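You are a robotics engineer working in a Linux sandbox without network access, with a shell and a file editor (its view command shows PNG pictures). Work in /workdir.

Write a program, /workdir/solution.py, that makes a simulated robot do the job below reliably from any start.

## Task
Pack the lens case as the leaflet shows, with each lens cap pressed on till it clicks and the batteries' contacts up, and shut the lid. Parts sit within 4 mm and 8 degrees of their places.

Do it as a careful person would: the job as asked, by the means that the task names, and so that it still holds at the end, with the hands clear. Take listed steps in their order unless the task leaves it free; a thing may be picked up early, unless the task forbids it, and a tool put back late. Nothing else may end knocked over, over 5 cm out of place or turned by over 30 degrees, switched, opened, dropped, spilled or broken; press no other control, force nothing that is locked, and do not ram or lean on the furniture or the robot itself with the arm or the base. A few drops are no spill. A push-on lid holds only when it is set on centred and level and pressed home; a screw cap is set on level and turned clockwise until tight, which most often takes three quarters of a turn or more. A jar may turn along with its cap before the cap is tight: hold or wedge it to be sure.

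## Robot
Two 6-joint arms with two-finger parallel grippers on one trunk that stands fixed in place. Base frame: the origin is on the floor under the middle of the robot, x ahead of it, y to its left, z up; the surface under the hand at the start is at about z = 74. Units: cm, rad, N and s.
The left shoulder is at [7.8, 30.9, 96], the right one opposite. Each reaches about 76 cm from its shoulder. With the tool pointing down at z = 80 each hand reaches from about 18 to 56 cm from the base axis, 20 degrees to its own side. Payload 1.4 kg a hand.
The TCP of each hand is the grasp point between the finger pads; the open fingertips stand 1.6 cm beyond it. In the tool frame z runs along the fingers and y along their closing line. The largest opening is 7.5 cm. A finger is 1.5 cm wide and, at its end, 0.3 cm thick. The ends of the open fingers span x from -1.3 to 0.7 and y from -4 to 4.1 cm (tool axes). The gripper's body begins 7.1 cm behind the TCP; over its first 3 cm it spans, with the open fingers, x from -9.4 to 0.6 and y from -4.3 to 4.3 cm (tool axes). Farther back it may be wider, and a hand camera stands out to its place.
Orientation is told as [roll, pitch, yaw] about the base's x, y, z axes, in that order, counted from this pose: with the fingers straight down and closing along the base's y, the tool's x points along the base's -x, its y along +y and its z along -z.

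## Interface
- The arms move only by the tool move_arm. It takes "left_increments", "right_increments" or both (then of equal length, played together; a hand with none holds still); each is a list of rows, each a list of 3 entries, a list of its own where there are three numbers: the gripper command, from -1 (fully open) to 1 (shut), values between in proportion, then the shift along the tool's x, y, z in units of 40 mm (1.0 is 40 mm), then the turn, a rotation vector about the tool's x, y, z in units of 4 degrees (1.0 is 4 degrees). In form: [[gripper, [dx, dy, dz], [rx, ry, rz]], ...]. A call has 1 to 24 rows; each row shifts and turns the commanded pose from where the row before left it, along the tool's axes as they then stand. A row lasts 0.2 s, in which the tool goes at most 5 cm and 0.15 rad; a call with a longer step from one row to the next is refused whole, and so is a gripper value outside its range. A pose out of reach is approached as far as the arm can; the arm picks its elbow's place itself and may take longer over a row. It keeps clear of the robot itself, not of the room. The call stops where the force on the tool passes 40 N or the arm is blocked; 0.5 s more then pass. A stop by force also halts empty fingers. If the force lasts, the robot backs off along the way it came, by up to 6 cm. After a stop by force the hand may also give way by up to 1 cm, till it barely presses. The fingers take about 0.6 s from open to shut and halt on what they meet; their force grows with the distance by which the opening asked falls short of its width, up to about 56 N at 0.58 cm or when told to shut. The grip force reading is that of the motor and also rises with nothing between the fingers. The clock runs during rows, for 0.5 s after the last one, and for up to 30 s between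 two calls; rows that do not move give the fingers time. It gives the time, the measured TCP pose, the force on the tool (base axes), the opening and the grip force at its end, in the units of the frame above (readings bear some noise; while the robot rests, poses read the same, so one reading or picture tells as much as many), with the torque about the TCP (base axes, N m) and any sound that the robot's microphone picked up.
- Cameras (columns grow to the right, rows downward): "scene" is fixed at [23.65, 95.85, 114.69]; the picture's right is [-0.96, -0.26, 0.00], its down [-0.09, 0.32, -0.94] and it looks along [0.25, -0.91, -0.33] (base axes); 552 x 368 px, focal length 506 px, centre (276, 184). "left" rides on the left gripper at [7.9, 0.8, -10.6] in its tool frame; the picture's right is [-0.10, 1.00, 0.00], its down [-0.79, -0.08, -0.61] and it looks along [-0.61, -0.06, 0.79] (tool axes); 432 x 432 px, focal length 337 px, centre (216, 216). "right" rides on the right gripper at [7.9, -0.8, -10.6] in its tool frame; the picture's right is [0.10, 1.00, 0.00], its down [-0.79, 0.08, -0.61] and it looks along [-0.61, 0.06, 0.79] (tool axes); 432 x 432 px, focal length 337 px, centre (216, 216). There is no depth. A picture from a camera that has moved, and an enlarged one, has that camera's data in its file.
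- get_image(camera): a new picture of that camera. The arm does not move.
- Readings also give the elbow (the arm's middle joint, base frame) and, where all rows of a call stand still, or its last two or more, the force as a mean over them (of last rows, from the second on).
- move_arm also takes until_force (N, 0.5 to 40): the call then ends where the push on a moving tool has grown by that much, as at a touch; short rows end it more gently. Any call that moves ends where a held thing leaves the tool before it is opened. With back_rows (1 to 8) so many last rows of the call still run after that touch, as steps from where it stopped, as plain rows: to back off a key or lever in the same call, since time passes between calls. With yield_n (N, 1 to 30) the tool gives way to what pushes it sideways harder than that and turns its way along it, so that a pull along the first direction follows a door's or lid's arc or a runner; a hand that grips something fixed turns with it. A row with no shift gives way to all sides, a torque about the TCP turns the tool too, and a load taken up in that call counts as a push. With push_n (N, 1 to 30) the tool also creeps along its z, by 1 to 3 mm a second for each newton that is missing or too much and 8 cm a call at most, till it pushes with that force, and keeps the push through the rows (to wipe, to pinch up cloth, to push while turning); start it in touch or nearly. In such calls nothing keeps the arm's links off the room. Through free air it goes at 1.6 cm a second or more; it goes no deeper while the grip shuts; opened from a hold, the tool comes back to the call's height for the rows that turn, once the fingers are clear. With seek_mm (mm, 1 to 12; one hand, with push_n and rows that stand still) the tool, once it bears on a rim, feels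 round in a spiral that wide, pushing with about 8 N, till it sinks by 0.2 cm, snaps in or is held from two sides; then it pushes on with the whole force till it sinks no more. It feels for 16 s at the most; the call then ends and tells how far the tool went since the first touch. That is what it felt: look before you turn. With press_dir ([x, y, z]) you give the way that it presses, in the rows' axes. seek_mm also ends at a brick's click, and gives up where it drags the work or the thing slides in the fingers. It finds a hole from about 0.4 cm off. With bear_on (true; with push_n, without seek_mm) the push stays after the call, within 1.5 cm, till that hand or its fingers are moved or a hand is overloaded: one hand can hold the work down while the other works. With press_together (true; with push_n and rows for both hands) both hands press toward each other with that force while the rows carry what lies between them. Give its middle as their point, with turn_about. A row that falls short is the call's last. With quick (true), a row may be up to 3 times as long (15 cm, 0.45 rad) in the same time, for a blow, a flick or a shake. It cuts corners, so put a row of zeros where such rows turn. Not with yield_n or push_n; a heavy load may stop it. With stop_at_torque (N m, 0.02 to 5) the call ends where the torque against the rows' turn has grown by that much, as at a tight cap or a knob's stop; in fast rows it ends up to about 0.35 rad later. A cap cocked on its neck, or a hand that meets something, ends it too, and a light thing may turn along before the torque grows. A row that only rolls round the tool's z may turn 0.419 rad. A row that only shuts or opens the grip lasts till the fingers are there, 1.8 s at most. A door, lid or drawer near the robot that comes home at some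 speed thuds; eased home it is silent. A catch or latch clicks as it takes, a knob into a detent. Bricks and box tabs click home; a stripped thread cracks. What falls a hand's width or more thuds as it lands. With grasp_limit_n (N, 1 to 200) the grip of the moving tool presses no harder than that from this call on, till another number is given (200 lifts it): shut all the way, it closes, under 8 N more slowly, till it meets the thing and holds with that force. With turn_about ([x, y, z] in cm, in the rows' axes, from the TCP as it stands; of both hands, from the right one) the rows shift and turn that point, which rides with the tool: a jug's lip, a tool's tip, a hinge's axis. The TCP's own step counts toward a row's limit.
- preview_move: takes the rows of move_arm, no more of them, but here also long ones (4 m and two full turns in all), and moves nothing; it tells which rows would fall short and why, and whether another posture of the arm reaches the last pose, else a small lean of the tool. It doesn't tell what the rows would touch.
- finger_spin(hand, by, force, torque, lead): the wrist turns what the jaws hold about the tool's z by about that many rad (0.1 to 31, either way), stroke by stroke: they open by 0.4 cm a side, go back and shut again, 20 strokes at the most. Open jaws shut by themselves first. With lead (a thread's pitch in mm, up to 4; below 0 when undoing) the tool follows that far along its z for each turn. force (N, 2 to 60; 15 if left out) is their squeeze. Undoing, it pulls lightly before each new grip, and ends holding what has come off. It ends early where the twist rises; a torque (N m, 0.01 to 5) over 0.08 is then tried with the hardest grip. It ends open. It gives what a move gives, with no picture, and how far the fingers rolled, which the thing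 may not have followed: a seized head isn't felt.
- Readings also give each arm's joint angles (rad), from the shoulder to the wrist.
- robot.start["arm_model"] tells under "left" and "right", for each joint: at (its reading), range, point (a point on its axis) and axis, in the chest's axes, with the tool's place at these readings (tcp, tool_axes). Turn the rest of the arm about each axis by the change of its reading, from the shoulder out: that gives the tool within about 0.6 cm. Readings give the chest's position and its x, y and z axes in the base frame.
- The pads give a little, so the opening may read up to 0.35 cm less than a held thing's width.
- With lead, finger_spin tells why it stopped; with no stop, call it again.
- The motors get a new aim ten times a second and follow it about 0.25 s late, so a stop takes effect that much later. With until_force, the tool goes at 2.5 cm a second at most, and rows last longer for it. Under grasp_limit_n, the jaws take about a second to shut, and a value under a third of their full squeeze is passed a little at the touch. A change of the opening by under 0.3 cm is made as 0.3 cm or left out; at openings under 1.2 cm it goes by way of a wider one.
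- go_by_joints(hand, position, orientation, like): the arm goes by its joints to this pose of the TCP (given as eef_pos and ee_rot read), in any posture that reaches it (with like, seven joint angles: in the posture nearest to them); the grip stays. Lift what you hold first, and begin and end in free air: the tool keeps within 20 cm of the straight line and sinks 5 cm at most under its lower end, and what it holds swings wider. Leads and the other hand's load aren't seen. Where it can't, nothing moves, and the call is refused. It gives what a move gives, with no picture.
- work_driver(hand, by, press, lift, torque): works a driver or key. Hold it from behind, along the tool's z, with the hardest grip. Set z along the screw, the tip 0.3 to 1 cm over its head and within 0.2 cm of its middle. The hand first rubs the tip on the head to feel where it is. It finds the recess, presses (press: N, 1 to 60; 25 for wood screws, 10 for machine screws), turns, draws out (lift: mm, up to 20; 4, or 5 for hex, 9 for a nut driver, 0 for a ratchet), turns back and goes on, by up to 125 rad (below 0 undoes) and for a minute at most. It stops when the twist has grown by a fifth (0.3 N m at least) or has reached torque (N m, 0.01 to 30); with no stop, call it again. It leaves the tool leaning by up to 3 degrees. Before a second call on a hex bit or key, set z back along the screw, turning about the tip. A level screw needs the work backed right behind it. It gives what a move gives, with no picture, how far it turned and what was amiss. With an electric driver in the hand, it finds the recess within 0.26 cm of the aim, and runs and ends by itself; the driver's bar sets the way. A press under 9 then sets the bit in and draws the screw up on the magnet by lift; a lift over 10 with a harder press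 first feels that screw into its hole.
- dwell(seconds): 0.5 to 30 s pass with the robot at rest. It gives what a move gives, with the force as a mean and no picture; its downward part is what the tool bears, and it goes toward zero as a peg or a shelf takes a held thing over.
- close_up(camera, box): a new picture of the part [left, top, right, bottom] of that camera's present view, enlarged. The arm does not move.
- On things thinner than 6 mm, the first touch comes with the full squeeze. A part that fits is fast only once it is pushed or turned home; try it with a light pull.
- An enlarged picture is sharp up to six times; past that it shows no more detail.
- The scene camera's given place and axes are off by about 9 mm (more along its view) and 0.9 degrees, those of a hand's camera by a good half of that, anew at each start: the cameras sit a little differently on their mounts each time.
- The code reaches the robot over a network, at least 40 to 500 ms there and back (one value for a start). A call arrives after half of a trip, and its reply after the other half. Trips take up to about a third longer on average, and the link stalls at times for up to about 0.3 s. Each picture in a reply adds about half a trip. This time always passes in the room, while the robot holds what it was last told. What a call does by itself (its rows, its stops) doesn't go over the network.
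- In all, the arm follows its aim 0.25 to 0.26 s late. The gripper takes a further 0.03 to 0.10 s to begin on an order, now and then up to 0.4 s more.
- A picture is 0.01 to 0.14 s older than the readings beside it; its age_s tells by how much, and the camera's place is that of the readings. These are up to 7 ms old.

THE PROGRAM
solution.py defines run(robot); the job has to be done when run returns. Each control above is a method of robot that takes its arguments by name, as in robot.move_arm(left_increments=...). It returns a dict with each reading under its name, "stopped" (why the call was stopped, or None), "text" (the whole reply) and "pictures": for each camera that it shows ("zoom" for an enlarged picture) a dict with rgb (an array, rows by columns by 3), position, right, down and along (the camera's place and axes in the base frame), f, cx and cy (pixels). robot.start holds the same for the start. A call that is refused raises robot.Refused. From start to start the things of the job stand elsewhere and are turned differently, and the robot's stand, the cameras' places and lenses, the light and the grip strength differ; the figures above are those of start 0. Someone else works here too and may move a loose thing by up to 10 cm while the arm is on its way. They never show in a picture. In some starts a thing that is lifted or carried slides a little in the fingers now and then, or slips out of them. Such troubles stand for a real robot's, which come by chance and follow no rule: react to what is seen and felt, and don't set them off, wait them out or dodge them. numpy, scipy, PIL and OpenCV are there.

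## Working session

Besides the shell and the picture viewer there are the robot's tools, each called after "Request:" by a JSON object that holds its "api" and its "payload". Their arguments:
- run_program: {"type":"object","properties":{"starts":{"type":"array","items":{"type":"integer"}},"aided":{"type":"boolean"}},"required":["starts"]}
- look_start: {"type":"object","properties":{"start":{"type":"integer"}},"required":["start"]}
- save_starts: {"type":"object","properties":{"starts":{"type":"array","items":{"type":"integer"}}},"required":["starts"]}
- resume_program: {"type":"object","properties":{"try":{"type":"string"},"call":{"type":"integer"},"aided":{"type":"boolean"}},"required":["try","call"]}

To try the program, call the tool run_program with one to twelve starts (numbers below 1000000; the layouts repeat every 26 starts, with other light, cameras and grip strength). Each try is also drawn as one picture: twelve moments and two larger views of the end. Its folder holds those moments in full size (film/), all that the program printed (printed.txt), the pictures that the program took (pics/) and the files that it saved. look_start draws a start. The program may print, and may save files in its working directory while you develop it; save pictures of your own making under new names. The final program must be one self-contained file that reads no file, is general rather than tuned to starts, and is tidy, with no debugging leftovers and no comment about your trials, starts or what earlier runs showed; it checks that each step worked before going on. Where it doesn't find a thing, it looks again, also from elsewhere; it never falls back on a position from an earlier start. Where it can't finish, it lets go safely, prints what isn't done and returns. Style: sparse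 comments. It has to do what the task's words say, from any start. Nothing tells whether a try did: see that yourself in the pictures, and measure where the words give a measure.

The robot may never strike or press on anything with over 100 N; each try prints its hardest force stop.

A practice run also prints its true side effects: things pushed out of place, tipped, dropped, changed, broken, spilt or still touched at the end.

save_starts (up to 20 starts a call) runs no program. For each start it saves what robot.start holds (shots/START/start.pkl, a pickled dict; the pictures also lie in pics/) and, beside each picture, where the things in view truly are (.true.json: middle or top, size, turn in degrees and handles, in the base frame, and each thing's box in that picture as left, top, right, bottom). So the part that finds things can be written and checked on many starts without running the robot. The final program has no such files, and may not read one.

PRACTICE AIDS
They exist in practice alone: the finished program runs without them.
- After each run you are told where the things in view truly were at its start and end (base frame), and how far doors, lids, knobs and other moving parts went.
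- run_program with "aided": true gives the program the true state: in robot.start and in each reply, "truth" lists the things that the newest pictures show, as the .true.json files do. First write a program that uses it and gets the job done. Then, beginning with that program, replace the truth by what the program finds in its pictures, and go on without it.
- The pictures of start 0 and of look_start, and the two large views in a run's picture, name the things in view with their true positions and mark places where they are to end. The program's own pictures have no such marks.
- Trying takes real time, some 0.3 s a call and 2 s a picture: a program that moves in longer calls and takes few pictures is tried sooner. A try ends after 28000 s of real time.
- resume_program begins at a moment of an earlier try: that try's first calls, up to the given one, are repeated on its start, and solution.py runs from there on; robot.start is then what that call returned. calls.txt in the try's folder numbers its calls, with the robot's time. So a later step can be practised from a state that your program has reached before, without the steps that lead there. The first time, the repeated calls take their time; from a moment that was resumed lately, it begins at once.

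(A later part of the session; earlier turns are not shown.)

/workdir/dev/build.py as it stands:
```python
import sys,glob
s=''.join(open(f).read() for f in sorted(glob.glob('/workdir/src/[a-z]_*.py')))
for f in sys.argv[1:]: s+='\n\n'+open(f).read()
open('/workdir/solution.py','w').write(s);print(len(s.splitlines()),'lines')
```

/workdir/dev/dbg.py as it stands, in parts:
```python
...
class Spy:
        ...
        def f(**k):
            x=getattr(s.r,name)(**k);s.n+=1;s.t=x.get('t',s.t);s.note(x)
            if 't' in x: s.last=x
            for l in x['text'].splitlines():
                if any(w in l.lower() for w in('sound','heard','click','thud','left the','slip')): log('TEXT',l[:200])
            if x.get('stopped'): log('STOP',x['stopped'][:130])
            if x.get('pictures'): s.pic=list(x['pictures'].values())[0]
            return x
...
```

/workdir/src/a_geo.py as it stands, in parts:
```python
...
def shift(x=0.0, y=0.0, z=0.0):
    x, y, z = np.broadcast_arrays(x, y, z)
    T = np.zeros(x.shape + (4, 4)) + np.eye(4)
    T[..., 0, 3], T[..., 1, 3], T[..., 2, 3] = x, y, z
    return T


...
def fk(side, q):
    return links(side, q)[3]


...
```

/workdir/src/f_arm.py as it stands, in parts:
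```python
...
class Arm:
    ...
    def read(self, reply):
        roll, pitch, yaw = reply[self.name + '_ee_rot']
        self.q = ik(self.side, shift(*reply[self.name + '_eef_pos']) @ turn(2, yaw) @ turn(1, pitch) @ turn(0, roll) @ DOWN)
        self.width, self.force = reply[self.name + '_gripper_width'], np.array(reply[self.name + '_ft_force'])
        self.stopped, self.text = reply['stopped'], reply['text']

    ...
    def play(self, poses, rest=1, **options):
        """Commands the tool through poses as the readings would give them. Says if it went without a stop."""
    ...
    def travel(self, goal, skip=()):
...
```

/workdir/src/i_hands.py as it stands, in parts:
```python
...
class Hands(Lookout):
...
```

Request:
{"api": "run_program", "payload": {"starts": [22], "aided": true}}

```text
start 22: the program ran to its end; ended at 392 s after 243 calls; force stops 0; side effects: none; picture: runs/014_start22/film.png
truly, at the start (base frame, cm): lens case middle [38.1, 0.0, 75.9], turned -90.0 degrees; red-ringed lens middle [30.7, 25.0, 76.4], turned -84.0 degrees; yellow-ringed lens middle [50.8, 41.0, 76.6], turned 71.0 degrees; green-ringed lens middle [35.1, 42.7, 76.7], turned -130.0 degrees; white-ringed lens middle [30.1, 34.7, 76.9], turned -120.0 degrees; orange filter middle [47.4, 24.5, 77.1], turned -111.0 degrees; blue filter middle [50.4, 32.4, 77.1], turned -111.0 degrees; grey filter middle [48.9, 28.5, 77.1], turned -111.0 degrees; camera battery middle [58.7, -30.3, 76.6], turned 54.0 degrees; camera battery middle [46.2, -25.8, 76.6], turned -128.0 degrees; red lens cap middle [27.2, -23.6, 74.7], turned -163.0 degrees; yellow lens cap middle [53.9, -21.9, 74.7], turned 44.0 degrees; green lens cap middle [35.4, -23.4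, 74.7], turned 60.0 degrees; lens case lid middle [54.0, -0.1, 85.5], turned to 108.0 degrees (shut 0.0, open 108.0); filter rack middle [48.9, 28.5, 75.0], turned -111.0 degrees
truly, at the end (base frame, cm): lens case middle [38.1, 0.0, 75.9], turned -90.0 degrees; red-ringed lens middle [43.7, 10.5, 77.2], turned -156.0 degrees; yellow-ringed lens middle [43.6, 3.4, 77.4], turned -19.0 degrees; green-ringed lens middle [35.1, 42.7, 76.7], turned -130.0 degrees; white-ringed lens middle [30.1, 34.7, 76.9], turned -120.0 degrees; orange filter middle [47.4, 24.5, 77.1], turned -111.0 degrees; blue filter middle [50.4, 32.4, 77.1], turned -111.0 degrees; grey filter middle [48.9, 28.5, 77.1], turned -111.0 degrees; camera battery middle [58.7, -30.3, 76.6], turned 54.0 degrees; camera battery middle [46.2, -25.8, 76.6], turned -128.0 degrees; red lens cap middle [44.4, 10.3, 79.8], turned -110.0 degrees; yellow lens cap middle [43.6, 3.4, 79.7], turned -154.0 degrees; green lens cap middle [35.4, -23.4, 74.7], turned 60.0 degrees; filter rack middle [48.9, 28.5, 75.0], turned -111.0 degrees; lens case lid middle [54.0, -0.1, 85.5], turned to 108.0 degrees (shut 0.0, open 108.0); leaflet middle [71.6, 37.6, 87.3], turned -74.0 degrees
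truly, parts that move: lens case lid turns from 0 (shut) to 108 (open) degrees: 108 at the start, 108 to 108 on the way, 108 at the end
.13 left 24.0
[170 279s] refit red cap m1.00 s1.00 moved [-0.25 -0.33  0.21]
[182 297s] gripped 5.43 5.5
[184 299s] hold red cap s1.00 n47 change [ 0.06  0.07 -0.09] [ 0.02 -1.78 -0.02] centre [0.13 0.01 1.09] lean 0.6
[186 305s] case [-0.03  0.21  0.02  0.09 -0.04  0.16]
[187 305s] hold red cap s0.91 n43 change [ 0.05  0.02 -0.12] [-0.42 -0.73  0.39] centre [0.2  0.03 0.97] lean 1.8
[189 308s] settled 1 [-0.    0.08 -0.15]
[190 308s] case [-0.02 -0.05 -0.01 -0.05 -0.02  0.02]
[191 308s] hold red cap s0.91 n43 change [-0.02 -0.02  0.05] [ 1.04 -0.13 -0.92] centre [0.18 0.03 1.02] lean 1.4
[193 311s] settled 1 [-0.02  0.05  0.03]
[194 311s] TRUE red cap [-0.18  0.2   1.3 ] yaw -20 [3]
[195 313s] down 0.9 [0.09 0.09 1.58] [0.3 0.7 4.7]
[196 314s] down 0.3 [0.14 0.17 1.53] [-1.3  2.4  6. ]
[197 316s] down -0.3 [0.24 0.31 1.44] [-0.6  0.8 10.1]
[198 317s] down -0.9 [0.46 0.51 1.14] [-1.7  1.4  8.6]
[199 317s] TRUE red cap [0.32 0.7  0.6 ] yaw -20 [10]
[202 322s] TRUE red cap [ 0.42  0.8  -0.2 ] yaw -20 [23]
[202 322s] PLAN yellow cap 1.95 right 0.0
[206 332s] refit yellow cap m0.90 s1.00 moved [0.04 0.15 0.34]
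[213 344s] gripped 5.01 5.1
[215 346s] hold yellow cap s0.91 n39 change [-0.07  0.02  0.09] [-1.07 -0.4   0.03] centre [-0.2   0.02  0.89] lean 0.6
[218 356s] case [-0.04 -0.01  0.05  0.1   0.19  0.1 ]
[219 356s] hold yellow cap s0.74 n32 change [-0.01 -0.02  0.04] [ 0.37 -0.67  0.  ] centre [-0.19  0.    0.93] lean 1.0
[220 358s] settled 0 [ 0.07 -0.08 -0.06]
[221 358s] case [-0.04  0.02 -0.02 -0.01  0.02 -0.02]
[222 358s] hold yellow cap s0.64 n27 change [-0.01 -0.01  0.  ] [ 0.19 -0.24  0.01] centre [-0.2  -0.01  0.93] lean 0.3
[229 367s] settled 6 [0.04 0.05 0.3 ]
[230 367s] TRUE yellow cap [-0.18  0.    1.8 ] yaw -64 [1]
[231 368s] down 0.9 [0.04 0.05 1.08] [2.  1.3 0.2]
[232 370s] down 0.3 [0.14 0.09 0.54] [-8.9 -9.5 -0.3]
[233 371s] down -0.3 [0.02 0.13 0.51] [1.8 2.8 2.6]
[234 373s] down -0.9 [-0.03  0.09  0.46] [0.5 0.7 3.3]
[235 373s] TRUE yellow cap [-0.08  0.    0.3 ] yaw -64 [1]
[238 377s] TRUE yellow cap [0.02 0.   0.4 ] yaw -64 [0]
[238 377s] PLAN orange filter 1.43 left 8.0
[243 391s] refit orange filter m0.24 s0.44 moved [ 0.22 -0.08 -0.09]
Traceback (most recent call last):
  File "solution.py", line 1397, in run
    j.pick(arm,p,grip);j.insert(arm,p,planned)
    ~~~~~~^^^^^^^^^^^^
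  File "solution.py", line 1248, in pick
    raise Trouble(f'the {part.name} is not where it was')
<run_path>.Trouble: the orange filter is not where it was
```

```bash
cd /workdir; head -75 runs/014_start22/printed.txt | cut -c1-170; cat > dev/sh.py <<'E'
import sys,glob,cv2,numpy as np
d=sys.argv[1];a,b=int(sys.argv[2]),int(sys.argv[3]);pat=sys.argv[4] if len(sys.argv)>4 else ''
F=[f for f in sorted(glob.glob(f'/workdir/runs/{d}/dbg/*{pat}*.jpg')) if a<=int(f.split('/')[-1][:4])<=b][:12]
I=[cv2.imread(f) for f in F];c=min(4,len(I));I+=[I[0]*0]*(-len(I)%c)
cv2.imwrite('/workdir/view/a.png',np.vstack([np.hstack(I[i:i+c]) for i in range(0,len(I),c)]))
E
python dev/sh.py 014_start22 160 250
```

```text
[72 144s] refit yellow lens m0.56 s0.68 moved [ 0.16 -0.11  0.25]
[75 147s] refit white lens m0.55 s0.76 moved [-0.05  0.23  0.1 ]
[78 151s] refit red lens m0.58 s0.71 moved [ 0.15 -0.02  0.03]
[81 155s] refit green lens m0.62 s0.76 moved [-0.18  0.3   0.24]
[84 159s] refit white cap m0.08 s0.24 moved [-0.06  0.69  0.04]
[87 162s] refit white cap m0.10 s0.26 moved [-0.06  0.57  0.  ]
[92 170s] refit white cap m0.47 s0.60 moved [-0.36 -1.12  0.13]
[92 170s] saved state
[92 170s] PLAN red lens 1.63 left 0.0
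[95 176s] refit red lens m0.62 s0.74 moved [-0.09  0.03  0.01]
[101 186s] gripped 4.8 5.0
[103 187s] hold red lens s0.78 n63 change [-0.04  0.01  0.03] [ 0.24 -0.9   0.  ] centre [0.08 0.01 1.04] lean 0.8
[105 193s] case [ 0.04 -0.01 -0.01  0.11 -0.05 -0.05]
[106 193s] hold red lens s0.79 n65 change [-0.    0.01 -0.  ] [-0.11 -0.1  -0.01] centre [0.08 0.02 1.04] lean 0.7
[108 197s] settled 1 [-0.01  0.04  0.02]
[109 197s] case [ 0.01  0.02  0.03  0.05 -0.    0.04]
[110 197s] hold red lens s0.70 n56 change [ 0.03 -0.02 -0.02] [0.33 0.22 0.  ] centre [0.09 0.03 1.02] lean 0.4
[117 205s] settled 6 [ 0.06 -0.02  0.06]
[118 205s] TRUE red lens [0.32 0.1  3.5 ] yaw -66 [0]
[119 207s] down 2.9 [0.18 0.2  3.53] [-0.4 -0.6 -0.1]
[120 209s] down 2.3 [0.1  0.05 2.81] [ 0.4  0.2 -0.6]
[121 210s] down 1.7 [0.09 0.06 2.2 ] [ 0.2  0.3 -0.8]
[122 211s] down 1.1 [0.1  0.04 1.51] [ 4.2 -1.9 -1.3]
[123 213s] down 0.5 [0.05 0.08 0.84] [-0.8  0.9 -1.3]
[124 214s] down -0.1 [0.04 0.09 0.39] [-0.3  0.3 -0.4]
[125 215s] down -0.7 [-0.    0.12  0.35] [-1.6  1.2  2.7]
[126 217s] down -1.3 [0.08 0.1  0.31] [-0.1  0.1  3.9]
[127 217s] TRUE red lens [0.22 0.1  0.2 ] yaw -66 [1]
[130 221s] TRUE red lens [0.12 0.   0.2 ] yaw -66 [0]
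[130 221s] PLAN yellow lens 1.21 left 8.0
[133 228s] refit yellow lens m0.73 s0.81 moved [-0.22  0.33  0.07]
[137 236s] gripped 4.41 4.6
[139 238s] hold yellow lens s0.90 n77 change [-0.02  0.02 -0.05] [ 0.16 -1.6  -0.05] centre [0.22 0.03 0.96] lean 0.4
[142 246s] case [-0.01  0.14  0.13  0.17 -0.26 -0.03]
[143 246s] hold yellow lens s0.87 n74 change [ 0.08  0.03 -0.02] [-0.38  0.9   0.1 ] centre [0.23 0.03 0.95] lean 1.8
[145 249s] settled 1 [-0.05 -0.04 -0.08]
[146 249s] case [-0.01 -0.01 -0.04 -0.08  0.04  0.1 ]
[147 249s] hold yellow lens s0.83 n71 change [-0.    0.01 -0.  ] [-0.08 -0.06  0.02] centre [0.24 0.03 0.94] lean 0.5
[154 258s] settled 6 [-0.05  0.07  0.  ]
[155 258s] TRUE yellow lens [0.02 0.1  3.5 ] yaw 71 [1]
[156 260s] down 2.9 [0.12 0.11 3.48] [ 1.3  0.4 -0.4]
[157 262s] down 2.3 [0.15 0.13 2.88] [-0.2 -0.5 -0.5]
[158 263s] down 1.7 [-0.03 -0.1   2.33] [-0.9  1.2 -1. ]
[159 264s] down 1.1 [0.04 0.   1.66] [-0.1  1.3 -0.6]
[160 266s] down 0.5 [0.07 0.   1.15] [ 0.   0.3 -0.9]
[161 267s] down -0.1 [-0.01 -0.02  0.43] [-1.9  1.5 -0.6]
[162 268s] down -0.7 [0.02 0.05 0.36] [-0.7 -0.5  2. ]
[163 270s] down -1.3 [0.01 0.08 0.32] [ 1.2 -0.5  5.3]
[164 270s] TRUE yellow lens [0.12 0.1  0.2 ] yaw 71 [1]
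[167 274s] TRUE yellow lens [0.02 0.   0.2 ] yaw 71 [0]
[167 274s] PLAN red cap 2.13 left 24.0
[170 279s] refit red cap m1.00 s1.00 moved [-0.25 -0.33  0.21]
[182 297s] gripped 5.43 5.5
[184 299s] hold red cap s1.00 n47 change [ 0.06  0.07 -0.09] [ 0.02 -1.78 -0.02] centre [0.13 0.01 1.09] lean 0.6
[186 305s] case [-0.03  0.21  0.02  0.09 -0.04  0.16]
[187 305s] hold red cap s0.91 n43 change [ 0.05  0.02 -0.12] [-0.42 -0.73  0.39] centre [0.2  0.03 0.97] lean 1.8
[189 308s] settled 1 [-0.    0.08 -0.15]
[190 308s] case [-0.02 -0.05 -0.01 -0.05 -0.02  0.02]
[191 308s] hold red cap s0.91 n43 change [-0.02 -0.02  0.05] [ 1.04 -0.13 -0.92] centre [0.18 0.03 1.02] lean 1.4
[193 311s] settled 1 [-0.02  0.05  0.03]
[194 311s] TRUE red cap [-0.18  0.2   1.3 ] yaw -20 [3]
[195 313s] down 0.9 [0.09 0.09 1.58] [0.3 0.7 4.7]
[196 314s] down 0.3 [0.14 0.17 1.53] [-1.3  2.4  6. ]
[197 316s] down -0.3 [0.24 0.31 1.44] [-0.6  0.8 10.1]
[198 317s] down -0.9 [0.46 0.51 1.14] [-1.7  1.4  8.6]
[199 317s] TRUE red cap [0.32 0.7  0.6 ] yaw -20 [10]
[202 322s] TRUE red cap [ 0.42  0.8  -0.2 ] yaw -20 [23]
[202 322s] PLAN yellow cap 1.95 right 0.0
[206 332s] refit yellow cap m0.90 s1.00 moved [0.04 0.15 0.34]
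[213 344s] gripped 5.01 5.1
[215 346s] hold yellow cap s0.91 n39 change [-0.07  0.02  0.09] [-1.07 -0.4   0.03] centre [-0.2   0.02  0.89] lean 0.6
[218 356s] case [-0.04 -0.01  0.05  0.1   0.19  0.1 ]
[219 356s] hold yellow cap s0.74 n32 change [-0.01 -0.02  0.04] [ 0.37 -0.67  0.  ] centre [-0.19  0.    0.93] lean 1.0
[220 358s] settled 0 [ 0.07 -0.08 -0.06]
[221 358s] case [-0.04  0.02 -0.02 -0.01  0.02 -0.02]
```

View /workdir/view/a.png

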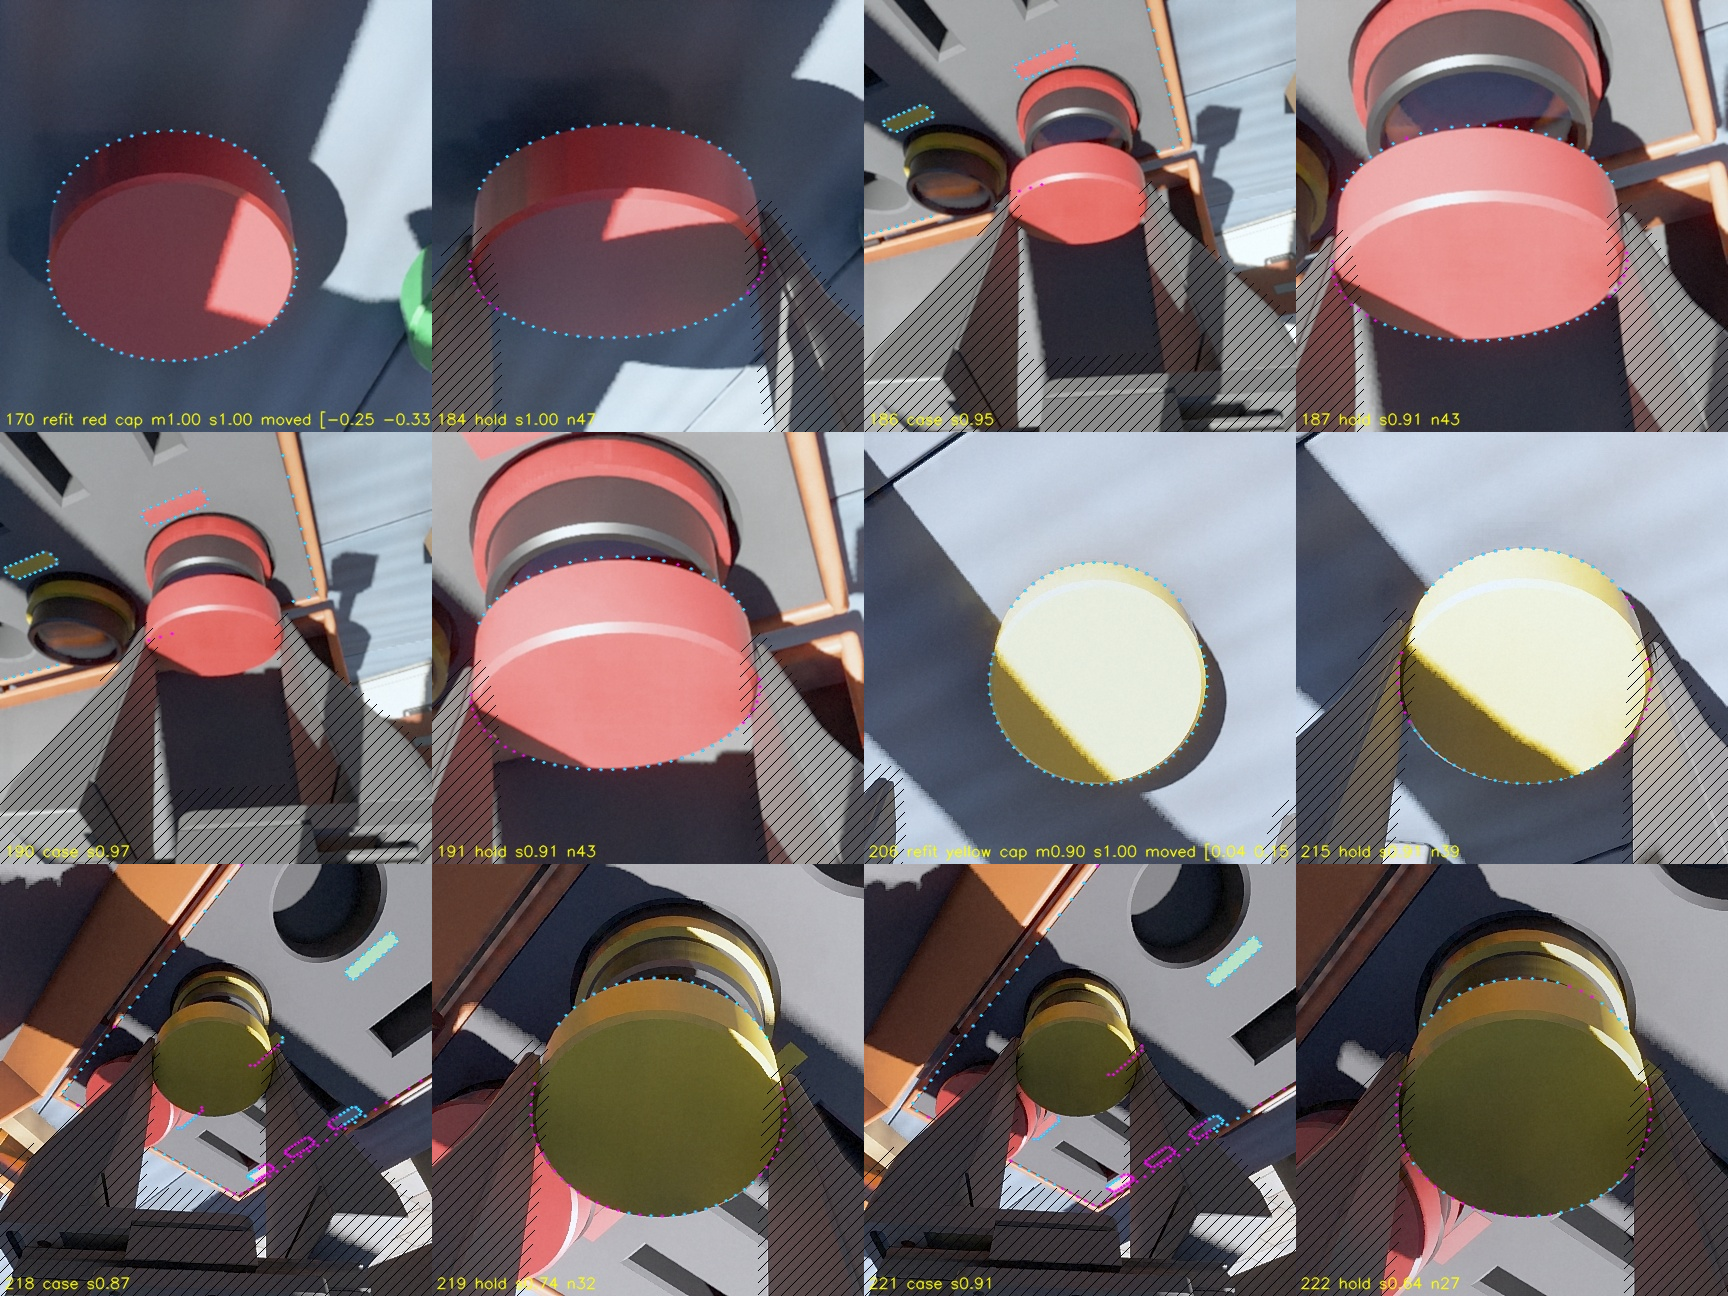

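```bash
cd /workdir; cat > dev/x3.py <<'E'
def run(robot):
    global SPY,JOB
    SPY=Spy(robot);JOB=j=Hands(SPY);a=j.arms[0]
    a.travel(np.array([0.3,0.45,1.55,1.0,0.1,0.3]));q0=a.q.copy();R=[]
    print('aim',q0)
    seq=list(np.arange(1,5))+list(np.arange(3,-14,-1))+list(np.arange(-12,5))
    for k in seq:
        a.play([fk(a.side,q0+k*0.002)],1);R.append((k*2,*((a.q-q0)*1000)))
    print(np.round(R,1)[::2].T)
    a.read(SPY.dwell(seconds=3));print('dwell',(a.q-q0)*1000)
    for tgt in (0,4,-3,2,0,-6):
        amp=np.array([1,-.8,.62,-.46,.33,-.22,.13,-.06,0])*0.016
        a.play([fk(a.side,q0+tgt*0.001+x) for x in amp for _ in range(2)],1);print('dither',tgt,(a.q-q0)*1000-tgt)
E
python dev/build.py dev/dbg.py dev/x3.py
```

```text
1401 lines
```

Request:
{"api": "run_program", "payload": {"starts": [22,12], "aided": true}}

```text
start 22: the program ran to its end; ended at 77 s after 46 calls; force stops 0; side effects: none; picture: runs/015_start22/film.png
truly, at the start (base frame, cm): lens case middle [38.1, 0.0, 75.9], turned -90.0 degrees; red-ringed lens middle [30.7, 25.0, 76.4], turned -84.0 degrees; yellow-ringed lens middle [50.8, 41.0, 76.6], turned 71.0 degrees; green-ringed lens middle [35.1, 42.7, 76.7], turned -130.0 degrees; white-ringed lens middle [30.1, 34.7, 76.9], turned -120.0 degrees; orange filter middle [47.4, 24.5, 77.1], turned -111.0 degrees; blue filter middle [50.4, 32.4, 77.1], turned -111.0 degrees; grey filter middle [48.9, 28.5, 77.1], turned -111.0 degrees; camera battery middle [58.7, -30.3, 76.6], turned 54.0 degrees; camera battery middle [46.2, -25.8, 76.6], turned -128.0 degrees; red lens cap middle [27.2, -23.6, 74.7], turned -163.0 degrees; yellow lens cap middle [53.9, -21.9, 74.7], turned 44.0 degrees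; green lens cap middle [35.4, -23.4, 74.7], turned 60.0 degrees; lens case lid middle [54.0, -0.1, 85.5], turned to 108.0 degrees (shut 0.0, open 108.0); filter rack middle [48.9, 28.5, 75.0], turned -111.0 degrees
truly, at the end (base frame, cm): lens case middle [38.1, 0.0, 75.9], turned -90.0 degrees; red-ringed lens middle [30.7, 25.0, 76.4], turned -84.0 degrees; yellow-ringed lens middle [50.8, 41.0, 76.6], turned 71.0 degrees; green-ringed lens middle [35.1, 42.7, 76.7], turned -130.0 degrees; white-ringed lens middle [30.1, 34.7, 76.9], turned -120.0 degrees; orange filter middle [47.4, 24.5, 77.1], turned -111.0 degrees; blue filter middle [50.4, 32.4, 77.1], turned -111.0 degrees; grey filter middle [48.9, 28.5, 77.1], turned -111.0 degrees; camera battery middle [58.7, -30.3, 76.6], turned 54.0 degrees; camera battery middle [46.2, -25.8, 76.6], turned -128.0 degrees; red lens cap middle [27.2, -23.6, 74.7], turned -163.0 degrees; yellow lens cap middle [53.9, -21.9, 74.7], turned 44.0 degrees; green lens cap middle [35.4, -23.4, 74.7], turned 60.0 degrees; lens case lid middle [54.0, -0.1, 85.5], turned to 108.0 degrees (shut 0.0, open 108.0); filter rack middle [48.9, 28.5, 75.0], turned -111.0 degrees
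truly, parts that move: lens case lid turns from 0 (shut) to 108 (open) degrees: 108 at the start, 108 to 108 on the way, 108 at the end
aim [0.3  0.45 1.54 1.01 0.1  0.3 ]
[[  2.    6.    6.    2.   -2.   -6.  -10.  -14.  -18.  -22.  -26.  -22.  -18.  -14.  -10.   -6.   -2.    2.    6. ]
 [  0.4   2.9   5.9   2.   -1.7  -3.5  -8.9 -13.9 -15.9 -17.  -24.1 -21.  -17.4 -15.8 -10.8 -11.   -4.7   1.6   5.1]
 [  4.8  13.1  12.1   9.5  11.7   9.    4.5   2.4  -3.6 -13.1 -15.3 -16.1 -16.8 -12.7  -9.   -6.3   1.1   4.9  10.7]
 [  1.2  10.2  17.3  14.2   5.   -1.   -4.8 -11.1 -12.  -10.5 -15.4  -9.1  -3.3   2.    2.3   6.8   5.2  10.9  13. ]
 [  1.2  -2.2  -3.8  -4.5  -6.1  -9.4 -13.5  -9.7 -15.8 -22.7 -27.4 -29.1 -31.1 -26.  -16.8 -15.8 -10.   -7.3  -1.8]
 [ -0.3   3.7   7.7   4.5   3.9   4.   -2.  -10.4 -11.8 -11.8 -20.3 -18.1 -14.6 -14.8  -9.9 -10.3  -3.2   0.3   5.9]
 [ -0.3  -0.1   1.2   1.   -0.1  -9.4 -11.4 -13.7 -14.5 -21.3 -24.2 -22.8 -22.1 -21.6 -13.9 -13.7 -12.8  -1.    2.2]]
dwell [ 5.34 11.12 17.51 -1.3   6.37  2.72]
dither 0 [-1.93 11.71  9.54 -8.25  2.32 -5.19]
dither 4 [-0.6   8.96  1.3   0.29  3.88 -1.41]
dither -3 [ -0.6    0.63  19.85 -11.53   4.47  -6.45]
dither 2 [ -0.34   1.99  12.73 -10.39   4.16  -1.73]
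dither 0 [ 2.21  8.46  0.43 -0.27  4.35 -1.27]
dither -6 [-0.09  2.35 11.52 -8.66  3.21 -2.68]

start 12: the program ran to its end; ended at 74 s after 46 calls; force stops 0; side effects: none; picture: runs/015_start12/film.png
truly, at the start (base frame, cm): lens case middle [38.0, -3.2, 75.9], turned -92.0 degrees; red-ringed lens middle [32.3, 21.7, 76.4], turned 69.0 degrees; yellow-ringed lens middle [33.3, 32.2, 76.6], turned -139.0 degrees; white-ringed lens middle [48.5, 32.6, 76.9], turned 165.0 degrees; orange filter middle [49.0, 17.2, 77.1], turned -81.0 degrees; blue filter middle [47.6, 25.4, 77.1], turned -81.0 degrees; grey filter middle [48.3, 21.3, 77.1], turned -81.0 degrees; camera battery middle [28.9, -35.5, 76.6], turned 58.0 degrees; camera battery middle [38.3, -25.5, 76.6], turned 11.0 degrees; yellow lens cap middle [53.7, -23.1, 74.7], turned 16.0 degrees; green lens cap middle [40.4, -39.3, 74.7], turned 121.0 degrees; white lens cap middle [51.8, -40.9, 74.7], turned -28.0 degrees; filter rack middle [48.3, 21.3, 75.0], turned -81.0 degrees
truly, at the end (base frame, cm): lens case middle [38.0, -3.2, 75.9], turned -92.0 degrees; red-ringed lens middle [32.3, 21.7, 76.4], turned 69.0 degrees; yellow-ringed lens middle [33.3, 32.2, 76.6], turned -139.0 degrees; white-ringed lens middle [48.5, 32.6, 76.9], turned 165.0 degrees; orange filter middle [49.0, 17.2, 77.1], turned -81.0 degrees; blue filter middle [47.6, 25.4, 77.1], turned -81.0 degrees; grey filter middle [48.3, 21.3, 77.1], turned -81.0 degrees; camera battery middle [28.9, -35.5, 76.6], turned 58.0 degrees; camera battery middle [38.3, -25.5, 76.6], turned 11.0 degrees; yellow lens cap middle [53.7, -23.1, 74.7], turned 16.0 degrees; green lens cap middle [40.4,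 -39.3, 74.7], turned 121.0 degrees; white lens cap middle [51.8, -40.9, 74.7], turned -28.0 degrees; lens case lid middle [53.9, -3.7, 85.5], turned to 108.0 degrees (shut 0.0, open 108.0); filter rack middle [48.3, 21.3, 75.0], turned -81.0 degrees
truly, parts that move: lens case lid turns from 0 (shut) to 108 (open) degrees: 108 at the start, 108 to 108 on the way, 108 at the end
aim [0.3  0.45 1.55 1.   0.1  0.29]
[[  2.    6.    6.    2.   -2.   -6.  -10.  -14.  -18.  -22.  -26.  -22.  -18.  -14.  -10.   -6.   -2.    2.    6. ]
 [ -0.    0.7   3.9   1.9  -0.7  -2.4  -8.1  -8.7 -14.2 -16.9 -23.2 -19.8 -17.7 -16.9 -11.1  -9.5  -4.9   0.4   0.9]
 [ -1.5   0.1   5.3   6.4   7.3   3.7   2.3  -6.7 -11.5 -14.3 -19.2 -21.  -19.6 -19.3 -12.1  -4.2  -5.4   1.6   2.7]
 [  7.4  11.8  12.1   4.2  -1.3  -3.2  -7.5  -9.7 -12.6 -15.  -14.8 -11.5 -11.7  -8.9  -7.1  -2.8   4.7   5.3   8.1]
 [ -5.9  -5.    1.   -4.   -2.8 -10.4 -10.5 -19.3 -24.5 -23.9 -33.8 -33.4 -24.8 -24.3 -14.6 -10.  -14.5  -4.9  -1.3]
 [ -0.    4.2  10.3   9.7   5.5   4.2  -3.8  -3.4  -8.   -8.3 -15.4 -16.1 -14.7 -13.5  -7.3  -7.   -1.8   5.7   5.6]
 [ -0.    7.    8.8   8.3   7.4   6.1   4.   -4.5  -5.9 -13.7 -13.9 -14.4 -13.7 -12.6  -5.9  -4.4  -1.6   6.5   7.3]]
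dwell [1.6  6.25 8.64 4.91 5.3  6.53]
dither 0 [ 0.24  3.49  0.46 -5.79  5.63 11.1 ]
dither 4 [ 0.49  2.58  6.35 -6.72  5.9   7.21]
dither -3 [ 0.06  0.56  8.   -6.18  5.18  3.76]
dither 2 [-0.21  3.79  4.37 -7.54  7.74  6.17]
dither 0 [-0.06  1.88  0.8  -4.03  1.42  5.82]
dither -6 [ 0.64 -0.44 11.41 -7.71  6.02  3.93]
```

```bash
cd /workdir; cat > dev/x3.py <<'E'
def run(robot):
    global SPY,JOB
    SPY=Spy(robot);JOB=j=Hands(SPY);a=j.arms[0]
    a.travel(np.array([0.3,0.45,1.55,1.0,0.1,0.3]));q0=a.q.copy();T0=fk(-1,q0)
    def qq():
        r=SPY.last['right_joint angles'];return np.array([r[0],r[1],r[3],r[4],r[5]-np.pi/2,r[6]])
    def show(tag): print(tag,(fk(-1,a.q)-T0)[:3,3]*10,((a.q-q0)*1000).round(),((qq()-q0)*1000).round())
    for k in range(4): a.play([],1);show('still')
    for n in (1,6):
      for k in range(5):
        a.play([fk(-1,q0+0.03)]*3+[fk(-1,q0+0.03*(1-(i+1)/n)) for i in range(n)],1);show(f'joint{n}')
    for k in range(5):
        a.play([shift(z=1.5)@T0]*3+[shift(z=1.5*(1-(i+1)/3))@T0 for i in range(3)],1);show('down')
    for k in range(3): a.read(SPY.dwell(seconds=1));show('dwell')
    for k in range(10): a.play([shift(x=0.05*k)@T0],0);show(f'x {0.5*k}')
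E
python dev/build.py dev/dbg.py dev/x3.py
```

```text
1403 lines
```

Request:
{"api": "run_program", "payload": {"starts": [22], "aided": true}}

```text
start 22: the program ran to its end; ended at 54 s after 33 calls; force stops 0; side effects: none; picture: runs/016_start22/film.png
truly, at the start (base frame, cm): lens case middle [38.1, 0.0, 75.9], turned -90.0 degrees; red-ringed lens middle [30.7, 25.0, 76.4], turned -84.0 degrees; yellow-ringed lens middle [50.8, 41.0, 76.6], turned 71.0 degrees; green-ringed lens middle [35.1, 42.7, 76.7], turned -130.0 degrees; white-ringed lens middle [30.1, 34.7, 76.9], turned -120.0 degrees; orange filter middle [47.4, 24.5, 77.1], turned -111.0 degrees; blue filter middle [50.4, 32.4, 77.1], turned -111.0 degrees; grey filter middle [48.9, 28.5, 77.1], turned -111.0 degrees; camera battery middle [58.7, -30.3, 76.6], turned 54.0 degrees; camera battery middle [46.2, -25.8, 76.6], turned -128.0 degrees; red lens cap middle [27.2, -23.6, 74.7], turned -163.0 degrees; yellow lens cap middle [53.9, -21.9, 74.7], turned 44.0 degrees; green lens cap middle [35.4, -23.4, 74.7], turned 60.0 degrees; lens case lid middle [54.0, -0.1, 85.5], turned to 108.0 degrees (shut 0.0, open 108.0); filter rack middle [48.9, 28.5, 75.0], turned -111.0 degrees
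truly, at the end (base frame, cm): lens case middle [38.1, 0.0, 75.9], turned -90.0 degrees; red-ringed lens middle [30.7, 25.0, 76.4], turned -84.0 degrees; yellow-ringed lens middle [50.8, 41.0, 76.6], turned 71.0 degrees; green-ringed lens middle [35.1, 42.7, 76.7], turned -130.0 degrees; white-ringed lens middle [30.1, 34.7, 76.9], turned -120.0 degrees; orange filter middle [47.4, 24.5, 77.1], turned -111.0 degrees; blue filter middle [50.4, 32.4, 77.1], turned -111.0 degrees; grey filter middle [48.9, 28.5, 77.1], turned -111.0 degrees; camera battery middle [58.7, -30.3, 76.6], turned 54.0 degrees; camera battery middle [46.2, -25.8, 76.6], turned -128.0 degrees; red lens cap middle [27.2, -23.6, 74.7], turned -163.0 degrees; yellow lens cap middle [53.9, -21.9, 74.7], turned 44.0 degrees; green lens cap middle [35.4, -23.4, 74.7], turned 60.0 degrees; lens case lid middle [54.0, -0.1, 85.5], turned to 108.0 degrees (shut 0.0, open 108.0); filter rack middle [48.9, 28.5, 75.0], turned -111.0 degrees
truly, parts that move: lens case lid turns from 0 (shut) to 108 (open) degrees: 108 at the start, 108 to 108 on the way, 108 at the end
still [ 0.   0.1 -0.1] [ 0.  0.  0. -0.  0.  0.] [-1.  0.  2. -3.  0. -1.]
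still [ 0.   0.  -0.1] [ 0.  0.  0. -0.  0.  0.] [-1.  0.  2. -3.  0. -1.]
still [ 0.   0.  -0.1] [ 0.  0.  0. -0.  0.  0.] [-1.  0.  2. -3.  0. -1.]
still [ 0.   0.  -0.1] [ 0.  0.  0. -0.  0.  0.] [-1.  0.  2. -3.  0. -1.]
joint1 [-2.3 -1.6 -6.2] [-0.  9. 12. -6.  4. -4.] [ 1. 11. 11. -5.  4. -3.]
joint1 [-2.  -2.1 -7.7] [-1. 16.  8. -4.  4. -5.] [-3. 16.  8. -3.  4. -5.]
joint1 [-2.2 -1.3 -6.8] [ 0. 13.  9. -4.  2. -8.] [ 1. 14.  9. -5.  4. -8.]
joint1 [-2.9 -0.7 -7.1] [ 4.  9. 16. -9.  6. -5.] [ 3. 11. 15. -8.  6. -5.]
joint1 [-2.2  0.3 -6.5] [ 5. 10. 12. -8.  5. -1.] [ 4. 11. 11. -7.  6. -1.]
joint6 [-2.7 -2.7 -7. ] [-2.  9. 15. -7.  5. -8.] [-1.  9. 16. -8.  6. -8.]
joint6 [-2.2 -1.5 -4.6] [  2.   1.  18. -11.   8.  -4.] [  3.   2.  18. -12.   9.  -3.]
joint6 [-2.4 -1.2 -5.6] [ 1.  7. 12. -5.  5.  2.] [ 1.  9. 11. -7.  6.  0.]
joint6 [-1.3 -1.7 -4.1] [ 0.  6.  9. -5.  8. -1.] [-1.  5.  9. -5.  7. -3.]
joint6 [-2.5 -1.4 -5.9] [ 0. 10.  9. -2.  3. -4.] [-1. 11. 11. -5.  4. -5.]
down [-1.1 -0.7 -1. ] [ 2. -1.  5. -1.  5. -3.] [ 1. -2.  6. -3.  4. -5.]
down [-2.1 -1.2 -1.6] [ 1. -2.  9. -1.  4. -5.] [ 1. -2.  9. -1.  4. -5.]
down [-1.6 -0.9  0.8] [ 1. -6.  6.  1.  4. -5.] [ 1. -5.  6. -0.  4. -5.]
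down [-1.3 -0.   1. ] [ 3. -6.  5. -0.  4. -4.] [ 3. -5.  4. -0.  4. -5.]
down [-1.9 -1.1 -0.3] [ 1. -7. 11. -3.  4. -4.] [ 1. -5.  9. -3.  4. -5.]
dwell [-1.9 -1.1 -0.3] [ 1. -7. 11. -3.  4. -4.] [ 1. -5. 11. -3.  4. -5.]
dwell [-1.9 -1.1 -0.3] [ 1. -7. 11. -3.  4. -4.] [ 1. -5. 11. -3.  4. -5.]
dwell [-2.  -1.1 -0.4] [ 1. -7. 12. -4.  4. -4.] [ 1. -5. 11. -3.  4. -5.]
x 0.0 [-2.  -1.1 -0.4] [ 1. -7. 12. -4.  4. -4.] [ 1. -5. 11. -3.  4. -5.]
x 0.5 [-2.  -1.1 -0.4] [ 1. -7. 12. -4.  4. -4.] [ 1. -5. 11. -3.  4. -5.]
x 1.0 [-1.9 -1.3 -0.7] [ 0. -5. 10. -2.  4. -4.] [-1. -5. 11. -3.  4. -5.]
x 1.5 [-1.6 -1.7 -1.5] [-1. -3. 10. -3.  4. -4.] [-1. -2.  9. -3.  4. -5.]
x 2.0 [-0.8 -0.9 -1.4] [ 1. -1.  7. -4.  5. -4.] [-1.  0.  6. -3.  4. -5.]
x 2.5 [-0.3 -1.1 -1.4] [-0.  1.  4. -3.  5. -3.] [-1.  2.  4. -3.  4. -5.]
x 3.0 [ 0.4 -1.2 -1.4] [-1.  3.  2. -3.  5. -3.] [-1.  4.  1. -3.  4. -5.]
x 3.5 [ 0.4 -1.2 -1.4] [-1.  3.  2. -3.  5. -3.] [-1.  4.  1. -3.  4. -5.]
x 4.0 [ 1.7 -1.  -1.5] [-2.  7. -4. -2.  3. -5.] [-3.  7. -3. -3.  4. -5.]
x 4.5 [ 1.7 -1.  -1.5] [-2.  7. -4. -2.  3. -5.] [-3.  7. -3. -3.  4. -5.]
```

```bash
cd /workdir; python - <<'E'
import cv2,glob,numpy as np
F=sorted(glob.glob('runs/014_start22/dbg/*'));F=[f for f in F if any(k in f for k in('0243','0092','0084','0110'))]
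cv2.imwrite('view/a.png',np.hstack([cv2.imread(f) for f in F]))
E
```

```text
(no output)
```

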